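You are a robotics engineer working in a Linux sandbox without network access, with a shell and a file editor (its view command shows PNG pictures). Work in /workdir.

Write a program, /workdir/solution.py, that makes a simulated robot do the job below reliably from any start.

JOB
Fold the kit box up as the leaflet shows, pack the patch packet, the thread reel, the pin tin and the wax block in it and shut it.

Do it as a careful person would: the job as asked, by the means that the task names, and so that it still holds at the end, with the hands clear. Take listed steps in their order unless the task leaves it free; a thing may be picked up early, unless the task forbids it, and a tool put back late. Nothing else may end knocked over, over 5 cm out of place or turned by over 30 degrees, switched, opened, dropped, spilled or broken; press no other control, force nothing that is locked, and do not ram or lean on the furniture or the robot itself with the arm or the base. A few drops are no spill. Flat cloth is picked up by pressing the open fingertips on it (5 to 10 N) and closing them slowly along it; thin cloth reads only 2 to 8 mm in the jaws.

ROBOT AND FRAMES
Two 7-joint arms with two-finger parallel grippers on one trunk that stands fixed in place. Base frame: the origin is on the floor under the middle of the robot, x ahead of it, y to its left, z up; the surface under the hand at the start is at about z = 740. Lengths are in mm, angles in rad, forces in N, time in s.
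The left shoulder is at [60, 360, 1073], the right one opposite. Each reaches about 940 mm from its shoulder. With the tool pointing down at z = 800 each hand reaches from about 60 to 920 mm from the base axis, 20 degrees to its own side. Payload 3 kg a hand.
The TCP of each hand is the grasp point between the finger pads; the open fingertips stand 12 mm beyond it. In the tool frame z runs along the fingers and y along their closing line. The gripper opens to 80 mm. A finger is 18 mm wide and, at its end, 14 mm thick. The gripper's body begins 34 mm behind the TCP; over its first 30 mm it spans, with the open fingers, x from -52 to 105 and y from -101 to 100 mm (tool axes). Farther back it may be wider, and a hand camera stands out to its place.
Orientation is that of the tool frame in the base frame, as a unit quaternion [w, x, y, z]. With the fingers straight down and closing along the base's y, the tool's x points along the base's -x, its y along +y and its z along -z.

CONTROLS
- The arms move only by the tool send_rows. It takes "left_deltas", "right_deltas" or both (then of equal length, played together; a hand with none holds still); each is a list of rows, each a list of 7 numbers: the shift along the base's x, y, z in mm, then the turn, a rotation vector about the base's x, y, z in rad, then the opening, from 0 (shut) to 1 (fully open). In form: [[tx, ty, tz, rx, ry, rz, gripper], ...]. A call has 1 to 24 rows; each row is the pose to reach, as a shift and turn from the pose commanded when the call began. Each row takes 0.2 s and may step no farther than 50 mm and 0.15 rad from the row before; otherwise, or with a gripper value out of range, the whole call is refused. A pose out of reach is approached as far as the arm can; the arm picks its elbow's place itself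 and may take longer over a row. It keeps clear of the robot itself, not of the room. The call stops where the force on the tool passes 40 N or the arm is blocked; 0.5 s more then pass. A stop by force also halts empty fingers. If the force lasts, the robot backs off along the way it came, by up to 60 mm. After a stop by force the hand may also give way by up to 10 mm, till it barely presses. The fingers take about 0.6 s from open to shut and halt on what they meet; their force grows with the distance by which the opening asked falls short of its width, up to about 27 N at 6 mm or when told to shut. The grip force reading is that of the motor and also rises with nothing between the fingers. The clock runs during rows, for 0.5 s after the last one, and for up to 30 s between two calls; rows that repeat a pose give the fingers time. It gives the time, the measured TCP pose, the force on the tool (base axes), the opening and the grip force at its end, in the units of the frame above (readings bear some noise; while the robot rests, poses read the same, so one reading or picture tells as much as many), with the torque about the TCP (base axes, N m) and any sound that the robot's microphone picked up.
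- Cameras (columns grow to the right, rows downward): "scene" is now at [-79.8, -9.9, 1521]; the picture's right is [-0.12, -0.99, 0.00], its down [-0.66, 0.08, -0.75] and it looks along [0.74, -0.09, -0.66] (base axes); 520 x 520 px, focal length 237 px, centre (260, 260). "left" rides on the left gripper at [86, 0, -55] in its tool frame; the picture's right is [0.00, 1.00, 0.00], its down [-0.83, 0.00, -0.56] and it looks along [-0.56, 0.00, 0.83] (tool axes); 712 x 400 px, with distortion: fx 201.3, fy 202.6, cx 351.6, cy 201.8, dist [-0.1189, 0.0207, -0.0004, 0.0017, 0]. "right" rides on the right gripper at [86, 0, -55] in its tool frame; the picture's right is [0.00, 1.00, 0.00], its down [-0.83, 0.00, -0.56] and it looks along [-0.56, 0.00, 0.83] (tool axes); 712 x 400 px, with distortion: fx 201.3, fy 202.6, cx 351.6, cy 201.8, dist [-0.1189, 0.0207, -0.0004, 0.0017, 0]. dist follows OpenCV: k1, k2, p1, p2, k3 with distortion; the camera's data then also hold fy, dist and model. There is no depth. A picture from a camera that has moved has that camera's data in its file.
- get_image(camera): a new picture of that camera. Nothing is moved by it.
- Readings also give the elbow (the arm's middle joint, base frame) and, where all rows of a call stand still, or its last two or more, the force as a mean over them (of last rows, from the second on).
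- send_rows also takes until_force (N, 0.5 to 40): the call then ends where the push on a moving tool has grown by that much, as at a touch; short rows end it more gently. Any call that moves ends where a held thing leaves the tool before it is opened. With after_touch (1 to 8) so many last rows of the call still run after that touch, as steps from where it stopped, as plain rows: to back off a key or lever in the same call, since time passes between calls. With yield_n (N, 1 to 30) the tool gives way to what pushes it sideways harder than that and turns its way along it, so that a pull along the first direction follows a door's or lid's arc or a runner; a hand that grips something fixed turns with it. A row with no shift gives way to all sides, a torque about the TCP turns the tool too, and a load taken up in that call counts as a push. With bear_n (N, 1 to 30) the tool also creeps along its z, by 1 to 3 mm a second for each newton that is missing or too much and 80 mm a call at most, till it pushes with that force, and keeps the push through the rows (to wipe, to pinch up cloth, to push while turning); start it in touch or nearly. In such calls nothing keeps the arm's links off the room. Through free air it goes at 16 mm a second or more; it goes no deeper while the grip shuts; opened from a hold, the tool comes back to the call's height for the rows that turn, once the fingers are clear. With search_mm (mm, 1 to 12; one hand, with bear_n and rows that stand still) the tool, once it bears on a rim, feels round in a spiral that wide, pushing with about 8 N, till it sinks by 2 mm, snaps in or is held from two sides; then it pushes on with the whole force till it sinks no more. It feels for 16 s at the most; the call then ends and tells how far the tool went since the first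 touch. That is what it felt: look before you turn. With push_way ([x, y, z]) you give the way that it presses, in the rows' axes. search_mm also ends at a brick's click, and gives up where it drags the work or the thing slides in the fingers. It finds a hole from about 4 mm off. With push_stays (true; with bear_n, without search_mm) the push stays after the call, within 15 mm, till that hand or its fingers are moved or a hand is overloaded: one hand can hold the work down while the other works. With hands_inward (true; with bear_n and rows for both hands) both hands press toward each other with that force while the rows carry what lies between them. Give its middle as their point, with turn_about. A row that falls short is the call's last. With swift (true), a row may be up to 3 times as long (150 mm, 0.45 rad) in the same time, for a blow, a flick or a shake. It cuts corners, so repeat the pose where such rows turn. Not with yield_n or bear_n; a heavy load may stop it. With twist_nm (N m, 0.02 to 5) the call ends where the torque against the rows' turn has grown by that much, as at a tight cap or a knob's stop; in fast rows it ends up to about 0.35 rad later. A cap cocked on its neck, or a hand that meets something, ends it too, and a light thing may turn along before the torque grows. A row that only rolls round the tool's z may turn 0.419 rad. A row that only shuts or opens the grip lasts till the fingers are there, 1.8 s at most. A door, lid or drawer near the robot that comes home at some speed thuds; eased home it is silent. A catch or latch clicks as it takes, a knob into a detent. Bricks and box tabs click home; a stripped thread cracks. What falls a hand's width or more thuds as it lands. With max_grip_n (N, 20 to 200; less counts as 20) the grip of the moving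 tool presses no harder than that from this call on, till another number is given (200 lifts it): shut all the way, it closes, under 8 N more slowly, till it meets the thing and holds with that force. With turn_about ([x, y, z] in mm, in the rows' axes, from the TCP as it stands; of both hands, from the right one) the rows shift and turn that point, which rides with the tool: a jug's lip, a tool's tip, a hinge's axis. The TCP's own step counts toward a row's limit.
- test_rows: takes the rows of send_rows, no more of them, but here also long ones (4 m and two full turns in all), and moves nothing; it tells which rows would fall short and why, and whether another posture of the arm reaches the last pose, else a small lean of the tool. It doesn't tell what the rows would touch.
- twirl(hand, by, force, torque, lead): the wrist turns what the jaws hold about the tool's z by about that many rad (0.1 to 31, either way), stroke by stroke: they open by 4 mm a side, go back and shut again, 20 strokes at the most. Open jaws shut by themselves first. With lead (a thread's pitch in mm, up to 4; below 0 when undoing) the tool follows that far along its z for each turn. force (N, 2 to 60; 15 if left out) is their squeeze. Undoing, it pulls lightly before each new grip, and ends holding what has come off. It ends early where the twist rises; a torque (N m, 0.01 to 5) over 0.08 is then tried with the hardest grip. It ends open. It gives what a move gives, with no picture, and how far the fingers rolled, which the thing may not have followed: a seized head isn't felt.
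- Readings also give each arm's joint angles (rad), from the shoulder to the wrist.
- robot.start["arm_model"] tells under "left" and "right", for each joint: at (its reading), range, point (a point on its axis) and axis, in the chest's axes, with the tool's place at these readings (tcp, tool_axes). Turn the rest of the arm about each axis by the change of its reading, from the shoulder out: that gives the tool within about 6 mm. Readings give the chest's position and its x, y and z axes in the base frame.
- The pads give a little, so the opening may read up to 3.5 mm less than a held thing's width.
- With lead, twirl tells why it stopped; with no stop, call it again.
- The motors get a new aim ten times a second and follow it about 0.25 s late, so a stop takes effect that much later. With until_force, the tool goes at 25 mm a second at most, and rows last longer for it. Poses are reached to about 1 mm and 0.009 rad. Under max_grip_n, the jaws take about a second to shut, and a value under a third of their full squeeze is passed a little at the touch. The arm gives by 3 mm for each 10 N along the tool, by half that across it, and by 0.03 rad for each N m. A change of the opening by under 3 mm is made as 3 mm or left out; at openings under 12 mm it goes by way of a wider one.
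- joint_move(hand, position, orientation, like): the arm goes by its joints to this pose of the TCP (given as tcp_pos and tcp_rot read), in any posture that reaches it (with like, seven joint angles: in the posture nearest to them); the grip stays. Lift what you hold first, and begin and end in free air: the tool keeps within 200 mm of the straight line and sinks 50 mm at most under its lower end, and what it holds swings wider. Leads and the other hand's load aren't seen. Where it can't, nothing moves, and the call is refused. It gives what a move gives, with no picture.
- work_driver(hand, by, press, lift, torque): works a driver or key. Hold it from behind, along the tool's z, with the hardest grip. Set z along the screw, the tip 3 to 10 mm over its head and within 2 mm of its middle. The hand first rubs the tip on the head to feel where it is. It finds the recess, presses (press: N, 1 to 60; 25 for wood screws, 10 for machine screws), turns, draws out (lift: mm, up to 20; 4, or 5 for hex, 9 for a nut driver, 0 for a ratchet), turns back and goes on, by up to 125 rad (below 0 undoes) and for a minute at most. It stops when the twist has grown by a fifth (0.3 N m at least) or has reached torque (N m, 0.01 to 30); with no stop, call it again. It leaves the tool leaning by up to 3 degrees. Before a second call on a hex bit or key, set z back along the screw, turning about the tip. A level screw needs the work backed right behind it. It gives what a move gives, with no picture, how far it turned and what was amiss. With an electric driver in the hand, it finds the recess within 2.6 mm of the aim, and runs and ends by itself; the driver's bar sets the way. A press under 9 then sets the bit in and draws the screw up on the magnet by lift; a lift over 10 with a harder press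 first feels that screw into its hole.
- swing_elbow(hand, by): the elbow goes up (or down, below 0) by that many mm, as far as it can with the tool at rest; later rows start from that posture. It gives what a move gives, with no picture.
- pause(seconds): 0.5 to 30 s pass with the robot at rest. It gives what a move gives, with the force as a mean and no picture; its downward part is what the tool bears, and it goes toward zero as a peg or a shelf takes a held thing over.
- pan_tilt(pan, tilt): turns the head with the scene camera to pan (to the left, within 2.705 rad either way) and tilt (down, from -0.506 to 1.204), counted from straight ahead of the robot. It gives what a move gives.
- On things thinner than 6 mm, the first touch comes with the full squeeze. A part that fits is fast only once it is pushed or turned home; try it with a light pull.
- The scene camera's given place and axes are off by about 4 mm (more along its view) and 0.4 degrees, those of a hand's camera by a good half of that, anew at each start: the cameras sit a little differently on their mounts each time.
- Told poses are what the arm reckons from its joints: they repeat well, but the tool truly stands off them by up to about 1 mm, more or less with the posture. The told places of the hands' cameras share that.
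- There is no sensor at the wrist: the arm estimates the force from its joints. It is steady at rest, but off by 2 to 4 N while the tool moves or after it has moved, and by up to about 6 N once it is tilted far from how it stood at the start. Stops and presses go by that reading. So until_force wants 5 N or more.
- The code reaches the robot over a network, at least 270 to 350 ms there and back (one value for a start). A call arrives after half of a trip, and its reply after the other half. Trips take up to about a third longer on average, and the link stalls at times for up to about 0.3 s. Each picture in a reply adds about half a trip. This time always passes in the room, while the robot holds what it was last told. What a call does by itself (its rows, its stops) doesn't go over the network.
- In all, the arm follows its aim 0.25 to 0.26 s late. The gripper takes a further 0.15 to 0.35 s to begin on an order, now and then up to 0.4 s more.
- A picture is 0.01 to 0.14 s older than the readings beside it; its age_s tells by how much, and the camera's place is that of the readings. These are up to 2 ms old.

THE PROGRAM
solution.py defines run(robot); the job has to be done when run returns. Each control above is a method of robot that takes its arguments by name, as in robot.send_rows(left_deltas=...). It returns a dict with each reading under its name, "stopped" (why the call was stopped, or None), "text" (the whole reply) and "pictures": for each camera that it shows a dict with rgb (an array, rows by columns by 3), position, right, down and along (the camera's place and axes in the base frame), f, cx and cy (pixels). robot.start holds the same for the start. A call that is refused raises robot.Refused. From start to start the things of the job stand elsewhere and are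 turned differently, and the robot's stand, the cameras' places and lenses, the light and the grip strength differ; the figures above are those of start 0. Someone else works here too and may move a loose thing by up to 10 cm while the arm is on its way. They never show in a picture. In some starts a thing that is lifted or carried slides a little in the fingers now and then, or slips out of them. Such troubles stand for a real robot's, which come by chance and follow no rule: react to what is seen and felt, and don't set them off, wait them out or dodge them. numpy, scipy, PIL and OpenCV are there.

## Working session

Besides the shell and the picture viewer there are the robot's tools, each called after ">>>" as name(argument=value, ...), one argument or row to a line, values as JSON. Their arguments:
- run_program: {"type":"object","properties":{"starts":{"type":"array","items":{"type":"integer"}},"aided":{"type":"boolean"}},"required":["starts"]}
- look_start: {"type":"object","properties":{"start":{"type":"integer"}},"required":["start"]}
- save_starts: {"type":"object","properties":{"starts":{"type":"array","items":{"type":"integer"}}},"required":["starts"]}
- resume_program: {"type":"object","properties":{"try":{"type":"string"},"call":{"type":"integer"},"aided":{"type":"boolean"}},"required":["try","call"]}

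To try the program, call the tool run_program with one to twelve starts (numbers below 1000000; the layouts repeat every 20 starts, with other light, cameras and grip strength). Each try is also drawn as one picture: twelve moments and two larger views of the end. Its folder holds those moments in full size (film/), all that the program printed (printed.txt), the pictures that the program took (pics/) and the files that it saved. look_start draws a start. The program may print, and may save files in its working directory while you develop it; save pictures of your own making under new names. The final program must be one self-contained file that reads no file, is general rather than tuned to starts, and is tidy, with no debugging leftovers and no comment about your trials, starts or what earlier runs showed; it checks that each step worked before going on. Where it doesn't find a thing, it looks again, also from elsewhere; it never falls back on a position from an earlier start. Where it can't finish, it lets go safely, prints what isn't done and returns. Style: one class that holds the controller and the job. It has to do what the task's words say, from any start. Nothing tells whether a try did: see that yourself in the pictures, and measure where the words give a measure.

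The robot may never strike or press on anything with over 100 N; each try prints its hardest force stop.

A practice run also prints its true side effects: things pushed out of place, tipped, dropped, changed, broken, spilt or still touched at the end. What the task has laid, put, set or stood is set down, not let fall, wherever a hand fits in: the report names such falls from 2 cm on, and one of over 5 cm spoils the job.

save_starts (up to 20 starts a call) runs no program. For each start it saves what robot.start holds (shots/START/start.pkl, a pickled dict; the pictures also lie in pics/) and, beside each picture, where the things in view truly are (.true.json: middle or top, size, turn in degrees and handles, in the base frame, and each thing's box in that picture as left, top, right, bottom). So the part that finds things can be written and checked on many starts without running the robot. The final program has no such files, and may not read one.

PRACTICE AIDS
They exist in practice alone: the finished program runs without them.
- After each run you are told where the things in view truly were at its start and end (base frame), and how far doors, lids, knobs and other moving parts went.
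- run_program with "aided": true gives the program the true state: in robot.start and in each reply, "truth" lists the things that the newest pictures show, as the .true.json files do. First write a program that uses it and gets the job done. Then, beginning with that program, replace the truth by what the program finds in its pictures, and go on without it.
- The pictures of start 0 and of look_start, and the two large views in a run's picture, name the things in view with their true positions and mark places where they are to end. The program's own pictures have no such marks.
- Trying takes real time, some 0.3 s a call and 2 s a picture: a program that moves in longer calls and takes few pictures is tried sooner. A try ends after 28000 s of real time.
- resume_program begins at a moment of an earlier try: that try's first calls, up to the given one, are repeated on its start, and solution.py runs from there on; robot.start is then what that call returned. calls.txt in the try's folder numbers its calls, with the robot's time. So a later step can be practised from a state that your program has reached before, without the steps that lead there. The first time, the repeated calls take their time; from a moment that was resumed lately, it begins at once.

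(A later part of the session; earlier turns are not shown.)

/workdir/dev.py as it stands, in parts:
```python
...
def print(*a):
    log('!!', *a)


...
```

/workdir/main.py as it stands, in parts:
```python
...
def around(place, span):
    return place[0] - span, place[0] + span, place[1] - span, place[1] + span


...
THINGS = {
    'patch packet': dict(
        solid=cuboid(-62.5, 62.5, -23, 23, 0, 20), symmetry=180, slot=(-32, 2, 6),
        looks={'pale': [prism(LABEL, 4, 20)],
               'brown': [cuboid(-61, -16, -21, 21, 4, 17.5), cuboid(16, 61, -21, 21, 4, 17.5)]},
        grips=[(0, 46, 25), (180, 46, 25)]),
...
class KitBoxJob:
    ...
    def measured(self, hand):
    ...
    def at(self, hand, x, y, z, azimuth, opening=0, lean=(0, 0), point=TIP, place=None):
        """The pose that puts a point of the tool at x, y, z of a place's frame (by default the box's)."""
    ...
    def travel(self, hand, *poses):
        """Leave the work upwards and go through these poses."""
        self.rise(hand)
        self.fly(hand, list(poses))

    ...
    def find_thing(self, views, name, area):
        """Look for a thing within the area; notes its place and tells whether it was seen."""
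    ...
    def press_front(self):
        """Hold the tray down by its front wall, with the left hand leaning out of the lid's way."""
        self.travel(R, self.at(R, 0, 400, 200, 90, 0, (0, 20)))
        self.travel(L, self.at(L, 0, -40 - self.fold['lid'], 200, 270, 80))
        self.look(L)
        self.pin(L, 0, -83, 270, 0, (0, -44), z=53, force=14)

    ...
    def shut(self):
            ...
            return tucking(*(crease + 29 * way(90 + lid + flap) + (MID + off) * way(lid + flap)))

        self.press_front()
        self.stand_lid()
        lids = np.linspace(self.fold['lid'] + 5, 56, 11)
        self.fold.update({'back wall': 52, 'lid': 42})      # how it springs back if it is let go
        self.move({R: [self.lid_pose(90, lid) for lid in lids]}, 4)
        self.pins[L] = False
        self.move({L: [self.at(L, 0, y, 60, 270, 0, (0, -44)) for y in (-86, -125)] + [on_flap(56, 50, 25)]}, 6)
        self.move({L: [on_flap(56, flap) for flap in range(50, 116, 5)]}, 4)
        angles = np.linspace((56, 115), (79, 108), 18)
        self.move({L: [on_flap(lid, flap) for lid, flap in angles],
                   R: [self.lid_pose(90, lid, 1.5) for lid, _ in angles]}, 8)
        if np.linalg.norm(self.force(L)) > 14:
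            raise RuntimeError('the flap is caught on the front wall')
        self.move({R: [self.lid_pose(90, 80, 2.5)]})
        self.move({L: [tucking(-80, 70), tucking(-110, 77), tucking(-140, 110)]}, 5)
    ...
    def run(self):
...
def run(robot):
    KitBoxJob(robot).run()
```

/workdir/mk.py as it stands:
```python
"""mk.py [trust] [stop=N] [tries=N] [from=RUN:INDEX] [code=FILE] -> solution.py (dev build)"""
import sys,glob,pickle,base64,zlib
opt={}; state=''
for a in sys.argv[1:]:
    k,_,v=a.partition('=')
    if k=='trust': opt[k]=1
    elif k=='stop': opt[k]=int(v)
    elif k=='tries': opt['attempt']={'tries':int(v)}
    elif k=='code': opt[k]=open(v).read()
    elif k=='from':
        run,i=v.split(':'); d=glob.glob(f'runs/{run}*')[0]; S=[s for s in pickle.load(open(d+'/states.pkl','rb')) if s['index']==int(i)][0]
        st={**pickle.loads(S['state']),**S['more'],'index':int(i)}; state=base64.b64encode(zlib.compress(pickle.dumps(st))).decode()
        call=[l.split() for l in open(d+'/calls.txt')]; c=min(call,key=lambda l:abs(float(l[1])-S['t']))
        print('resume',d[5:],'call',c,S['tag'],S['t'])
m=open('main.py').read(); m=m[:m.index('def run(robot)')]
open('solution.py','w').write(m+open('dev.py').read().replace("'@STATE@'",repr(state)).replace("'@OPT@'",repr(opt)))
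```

```bash
cd /workdir && ./G 060 '#21' | cut -c1-190
```

```text
#21 t=1268 shut
1271.7 press_front:1124 r[1.3 400.4 199.6] e[-0 -0 -0.4] F[1 1 1] w0.0 | [477 47 -179] WT76 IW103 FW90 RS89 LS89 RFE90 LFE90 LBE91 RBE88 BW41
1272.9 press_front:1125 l[0.2 -40 199.7] e[-0.4 -0.3 -0.3] F[-1 1 -1] w80.0 | LF71
p0 box [-1.1 -0.2 -0] 0.89
1275.6 stand_by:332 l[-2.2 -263.2 154.1] e[-0 -0.4 0.7] F[-3 1 2] w0.0 | 
stand_by left 2.7s elbow 77 [-1.8 1.3 1.4 2.6 -0.8 0.8 -1.2] [0 0.4 0.7 -0 -0.3 0]
1277.4 pin:363 l[0.6 -83.6 107.6] e[-0.4 -0.7 -0.3] F[-1 -0 3] w0.0 | 
1278.7 pin:364 l[1.6 -83.4 62.1] e[0.6 -0.5 0.2] F[-3 0 3] w0.0 | 
1282.2 pin:368 l[0.4 -84.5 51.7] e[-0.5 -0.7 2.3] F[-0 -1 9] w0.0 | [477 46 -179]
1283.6 pin:371 l[0.3 -84.9 51.4] e[-0.7 -1.1 7.1] F[1 -3 22] w0.0 | 
elb 78/64
1285.7 stand_lid:1137 l[0.4 -84.6 50.7] e[-0.5 -0.8 6.4] F[-3 -2 19] w0.0 r[1.4 335.6 53.1] e[0.3 0 -0.5] F[1 1 0] w0.0 | 
1289.9 stand_lid:1138 l[0.5 -85 50.3] e[-0.5 -1.2 6] F[-2 -2 18] w0.0 r[1 88.7 136.2] e[-0.1 -0 0.1] F[-0 3 -1] w0.0 | L5 RLW101 LLW90 BW88
1291.9 stand_lid:1139 l[0.5 -85 50.3] e[-0.5 -1.2 6] F[-2 -5 19] w0.0 r[1.5 86.3 84.4] e[0.4 -0 0.3] F[0 3 2] w0.0 | BW90 RBE90
1295.0 shut:1307 l[0.5 -85 50.3] e[-0.5 -1.2 6] F[-3 -3 18] w0.0 r[1.1 58.2 71.6] e[0.1 0.6 1.4] F[0 3 2] w0.0 | L56
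1300.7 shut:1309 l[0.7 -96.6 135.2] e[-0.3 -0.7 -0.1] F[-1 -1 -0] w0.0 | 
1302.2 shut:1309 l[1.2 -89.5 151.8] e[0.2 0.1 0.3] F[-1 -1 2] w0.0 | 
1307.0 shut:1310 l[0.6 -61 106] e[-0.4 -0.6 0.4] F[-2 -4 2] w0.0 | LF112
1311.4 shut:1312 l[1.2 -76.8 61.9] e[0.2 -1.1 0.1] F[-2 -3 0] w0.0 r[1.2 53.2 60.4] e[0.1 0.7 1.1] F[2 3 6] w0.0 | LF107 L80
1312.5 shut:1316 r[0.9 53 59.6] e[-0.1 0.8 1.8] F[2 6 8] w0.0 | L82
1317.1 shut:1317 l[1.2 -149.1 106.1] e[0.3 -0.3 0.3] F[-1 -0 1] w0.0 | L84 LF95
1319.7 shut:1318 r[1.2 52.4 53.2] e[0.1 -0.4 5.1] F[1 1 14] w0.0 | [477 47 -179] L92
1334.0 shut:1320 r[0.8 52.7 72.5] e[-0.3 0.7 -0.6] F[1 0 0] w0.0 | BW88
1335.1 rest:345 r[1.4 52.8 104.6] e[0.3 0.8 -0.4] F[0 1 -1] w0.0 | LF88
1339.5 rest:345 r[35.8 476.7 240.1] e[0.5 0.2 0.1] F[-1 1 -1] w79.8 | 
1347.1 shut:1323 l[1.6 -90.1 200] e[0.6 -0.2 0] F[-2 1 -1] w79.5 | 
p1 patch packet fit [51.2 100.7 -6.2] 0.14
p1 patch packet fit [49 103.6 -27.4] 0.11
p1 patch packet fit [54 101.4 -6.8] 0.08
p1 patch packet [509.4 41.5 91.1] [0.4 -2.5 0.1] NOT SEEN
p1 thread reel fit [115.5 -44.1 9.9] 0.22
p1 thread reel fit [115.5 -44.1 9.9] 0.22
p1 thread reel fit [115.5 -44.1 9.9] 0.22
p1 thread reel [446.5 -12.1 -0.2] [0.5 -2.1 -2.2] NOT SEEN
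p1 pin tin fit [163.2 -120.2 -44.2] 0.05
p1 pin tin fit [160.9 -123.4 -64.1] 0.02
p1 pin tin fit [159.9 -124.1 -22.8] 0.00
p1 pin tin [443.3 41.8 90.4] [-0.7 0.8 -0.6] NOT SEEN
p1 wax block fit [-43.5 24.5 23.6] 0.23
p1 wax block fit [-43.5 22.8 3.9] 0.30
p1 wax block fit [-42.3 22.6 -15.3] 0.28
p1 wax block [443.2 90.7 -0.5] [0.2 0.7 -0.5] NOT SEEN
1351.8 shut:1328 l[-19.1 -29.7 99.4] e[-0.2 0.1 -0.6] F[-1 -1 0] w79.5 | 
p2 box [-0.6 -1.7 -0.4] 0.85
p2 L 90/92.2
[477 47 -179] L92 WT76 LF88 IW103 FW90 LFE90 LLW90 LS90 RFE90 RLW101
#22 t=1352 rest right
#23 t=1352 rest left
1358.2 rest:345 l[10.4 -342 218.3] e[0.3 -0.2 -0.1] F[-2 -1 -1] w79.5 | 
1360.3 rest:345 l[20.4 -383.8 239.8] e[-0 -0.4 -0.2] F[-2 2 -1] w79.5 | 
!! The box is packed and shut.
```

```bash
cd /workdir && sed -i 's/self.pin(L, 0, -83, 270, 0, (0, -44), z=53, force=14)/self.pin(L, 0, -81, 270, 0, (0, -43), z=55, force=14)/; s/self.at(L, 0, y, 60, 270, 0, (0, -44)) for y in (-86, -125)/self.at(L, 0, y, 62, 270, 0, (0, -43)) for y in (-84, -135)/' main.py && awk '$2>1343 && $2<1351' runs/045_start17/calls.txt && cat > c1.py <<'E'
self.aim={h:self.measured(h) for h in (L,R)}
self.fold.update({'back wall':52,'lid':42})
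self.travel(L, self.at(L, 0, -90, 200, 270, 80))
view = self.view(L)
print([self.find_thing([view], name, around(self.box, 130)) for name in THINGS])
self.run()
E
python3 mk.py tries=1 from=045_start17:21 code=c1.py
```

```text
650 1344.4 s send_rows
651 1346.2 s send_rows
652 1350.2 s send_rows
resume 045_start17 call ['616', '1267.7', 's', 'send_rows'] shut  1267.7
```

>>> resume_program(
  try="045_start17",
  call=651,
  aided=true,
)

```text
start 17: the program ran to its end; ended at 1443 s after 32 calls; force stops 0; side effects: none; picture: runs/061_start17/film.png
truly, at the start (base frame, mm): kit box middle [606.0, -115.0, 741.0], turned 161.0 degrees; patch packet middle [770.0, 181.0, 750.0], turned -88.0 degrees; kit box inside top [605.0, -117.0, 743.0], turned 161.0 degrees; thread reel middle [635.0, 187.0, 754.0], turned -86.0 degrees; pin tin middle [842.0, -86.0, 749.0], turned 161.0 degrees; wax block middle [687.0, 106.0, 749.0], turned 50.0 degrees; kit box left back ear middle [676.0, -253.0, 741.0], turned to 0.0 degrees (shut 90.0, open 0.0); kit box left side middle [712.0, -152.0, 741.0], turned to 0.0 degrees (shut 90.0, open 0.0); folded teal t-shirt middle [544.0, 436.0, 791.0], turned -90.0 degrees; kit box back wall middle [570.0, -216.0, 741.0], turned to -0.0 degrees (shut 90.0, open 0.0); folded teal t-shirt middle [546.0, 442.0, 771.0], turned -89.0 degrees; kit box left lid wing middle [631.0, -349.0, 741.0], turned to 0.0 degrees (shut 90.0, open 0.0); folded teal t-shirt middle [534.0, 436.0, 750.0], turned -91.0 degrees; kit box lid middle [536.0, -312.0, 741.0], turned to 0.0 degrees (shut 90.0, open 0.0); kit box left front ear middle [747.0, -51.0, 741.0], turned to -0.0 degrees (shut 90.0, open 0.0); kit box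 front wall middle [642.0, -14.0, 741.0], turned to -0.0 degrees (shut 90.0, open 0.0)
truly, at the end (base frame, mm): kit box middle [478.0, 45.0, 741.0], turned -178.0 degrees; folded teal t-shirt middle [544.0, 436.0, 791.0], turned -90.0 degrees; folded teal t-shirt middle [546.0, 442.0, 771.0], turned -89.0 degrees; folded teal t-shirt middle [534.0, 436.0, 750.0], turned -91.0 degrees; kit box wall top middle [476.0, 124.0, 793.0], turned to 76.0 degrees (shut 90.0, open 0.0); kit box front wall middle [476.0, 127.0, 767.0], turned to 89.6 degrees (shut 90.0, open 0.0); kit box inner wall middle [476.0, 120.0, 769.0], turned to 103.0 degrees (shut 90.0, open 0.0); cone dish middle [628.0, -708.0, 745.0], turned -90.0 degrees; kit box lid middle [478.0, 39.0, 789.0], turned to 94.6 degrees (shut 90.0, open 0.0)
truly, parts that move: kit box left back ear turns from 90 (shut) to 0 (open) degrees: 0 at the start, 0 to 91.3 on the way, 89.5 at the end; kit box left side turns from 90 (shut) to 0 (open) degrees: 0 at the start, 0 to 89.7 on the way, 89.7 at the end; kit box back wall turns from 90 (shut) to 0 (open) degrees: -0 at the start, -0 to 90.5 on the way, 87.9 at the end; kit box left lid wing turns from 90 (shut) to 0 (open) degrees: 0 at the start, 0 to 90.3 on the way, 90.3 at the end; kit box lid turns from 90 (shut) to 0 (open) degrees: 0 at the start, 0 to 94.6 on the way, 94.6 at the end; kit box left front ear turns from 90 (shut) to 0 (open) degrees: -0 at the start, -0 to -0 on the way, -0 at the end; kit box front wall turns from 90 (shut) to 0 (open) degrees: -0 at the start, -0 to 90.5 on the way, 89.6 at the end; kit box wall top turns from 90 (shut) to 0 (open) degrees: 76.1 at the start, 76 to 76.1 on the way, 76 at the end
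```

```bash
cd /workdir && R=1 ./G 061 'p0' | grep -v ' fit \[' | cut -c1-170
```

```text
p0 patch packet [507.5 41.4 91.1] [-1.5 -4.6 0.1]
p0 thread reel [445 -8.5 11.8] [0 -0.5 8.8]
p0 pin tin [443.2 40.4 90.7] [0.2 -1.6 -0.3]
p0 wax block [442.5 87.8 53.1] [-0.5 -4.2 -6.9]
!! [np.True_, np.True_, np.True_, np.True_]
#21 t=1350 shut
1354 press_front:1124 r[0 402 199] e[0 -0 -0] F[0 2 1] w0 | [476 49 -179] WT76 LF55 IW103 FW90 RFE90 RLW101 LLW90 LS89 RS89 L47
1355 press_front:1125 l[-0 -80 200] e[0 -0 0] F[-3 1 -2] w80 | 
p1 box [0.3 0 0.7] 0.89
1357 stand_by:332 l[-1 -260 153] e[0 0 0] F[-3 1 3] w0 | 
stand_by left 2.6s elbow 77 [-1.8 1.3 1.4 2.6 -0.8 0.8 -1.2] [-0.6 -0.2 0.2 -0.2 -0.1 0.3]
1359 pin:363 l[1 -81 110] e[0 -0 0] F[-0 1 2] w0 | RBE88 LBE89
1361 pin:364 l[1 -81 64] e[0 -0 0] F[-1 -0 1] w0 | BW46
1364 pin:368 l[1 -81 53] e[0 -0 2] F[-1 -1 10] w0 | 
1365 pin:371 l[1 -81 53] e[0 -0 3] F[-1 -1 13] w0 | 
elb 77/69
1367 stand_lid:1137 l[1 -81 53] e[0 -0 3] F[-1 -2 14] w0 r[-3 336 52] e[0 -0 -1] F[1 0 -0] w0 | 
1372 stand_lid:1138 l[2 -81 53] e[0 -0 3] F[-0 -2 14] w0 r[-0 63 75] e[-0 -0 0] F[1 3 0] w0 | [477 49 -179] L60 BW82
1373 stand_lid:1139 l[2 -81 53] e[0 -0 3] F[-0 -2 14] w0 r[0 62 74] e[0 -0 -0] F[-0 2 1] w0 | 
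1376 shut:1307<<module>:6 l[2 -81 53] e[0 -0 3] F[-1 -2 13] w0 r[0 58 69] e[0 -0 -0] F[0 1 1] w0 | L68 BW84
1382 shut:1309<<module>:6 l[2 -103 121] e[-0 -0 0] F[-2 -1 2] w0 | [477 50 -179]
1384 shut:1309<<module>:6 l[0 -87 151] e[0 -0 -0] F[-1 -1 0] w0 | [477 51 -178]
1389 shut:1310<<module>:6 l[-0 -58 105] e[-0 -1 0] F[-3 -4 0] w0 | LF108 L66
1393 shut:1312<<module>:6 l[3 -78 61] e[0 -0 0] F[-2 -1 1] w0 r[1 49 60] e[0 -0 1] F[-0 2 2] w0 | [478 46 -179] LF92 L85 BW87
1394 shut:1316<<module>:6 r[1 49 58] e[0 -0 0] F[-0 -0 3] w0 | L87
1399 shut:1317<<module>:6 l[4 -151 106] e[0 -0 0] F[-2 -1 1] w0 | 
1402 shut:1318<<module>:6 r[1 48 53] e[0 -1 4] F[2 1 12] w0 | L94 RBE91
1416 shut:1320<<module>:6 r[1 47 72] e[0 0 -0] F[1 0 -1] w0 | [478 45 -178]
1417 rest:345 r[1 47 104] e[-0 0 -0] F[0 0 -0] w0 | LF85
1422 rest:345 r[44 473 239] e[0 -0 -0] F[0 0 -1] w79 | 
1429 shut:1323 l[1 -94 200] e[0 -0 0] F[-2 -0 -1] w79 | 
p2 patch packet [507.5 41.4 91.1] [-2.5 -1.6 -0.9] NOT SEEN
p2 thread reel [445 -8.5 11.8] [-2 3.5 8.8] NOT SEEN
p2 pin tin [443.2 40.4 90.7] [-1.8 1.4 -0.3] NOT SEEN
p2 wax block [442.5 87.8 53.1] [-1.5 -1.2 -7.9] NOT SEEN
1434 shut:1328 l[-18 -33 99] e[-0 0 -0] F[-1 0 -1] w79 | 
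p3 box [-0.3 -0.9 -0.9] 0.88
p3 L 93/94.6
[478 45 -178] WT76 L95 IW103 LF85 FW90 LLW90 LS90 RFE90 RLW100 RS90
#22 t=1434 rest right
#23 t=1434 rest left
1440 rest:345 l[5 -345 218] e[0 -1 -0] F[-1 1 -1] w79 | 
1442 rest:345 l[14 -386 239] e[-0 -0 -0] F[-1 1 0] w79 | 
!! The box is packed and shut.
```

```bash
cd /workdir && cp main.py old/main_v5.py
python3 mk.py trust tries=2
```

```text
(no output)
```

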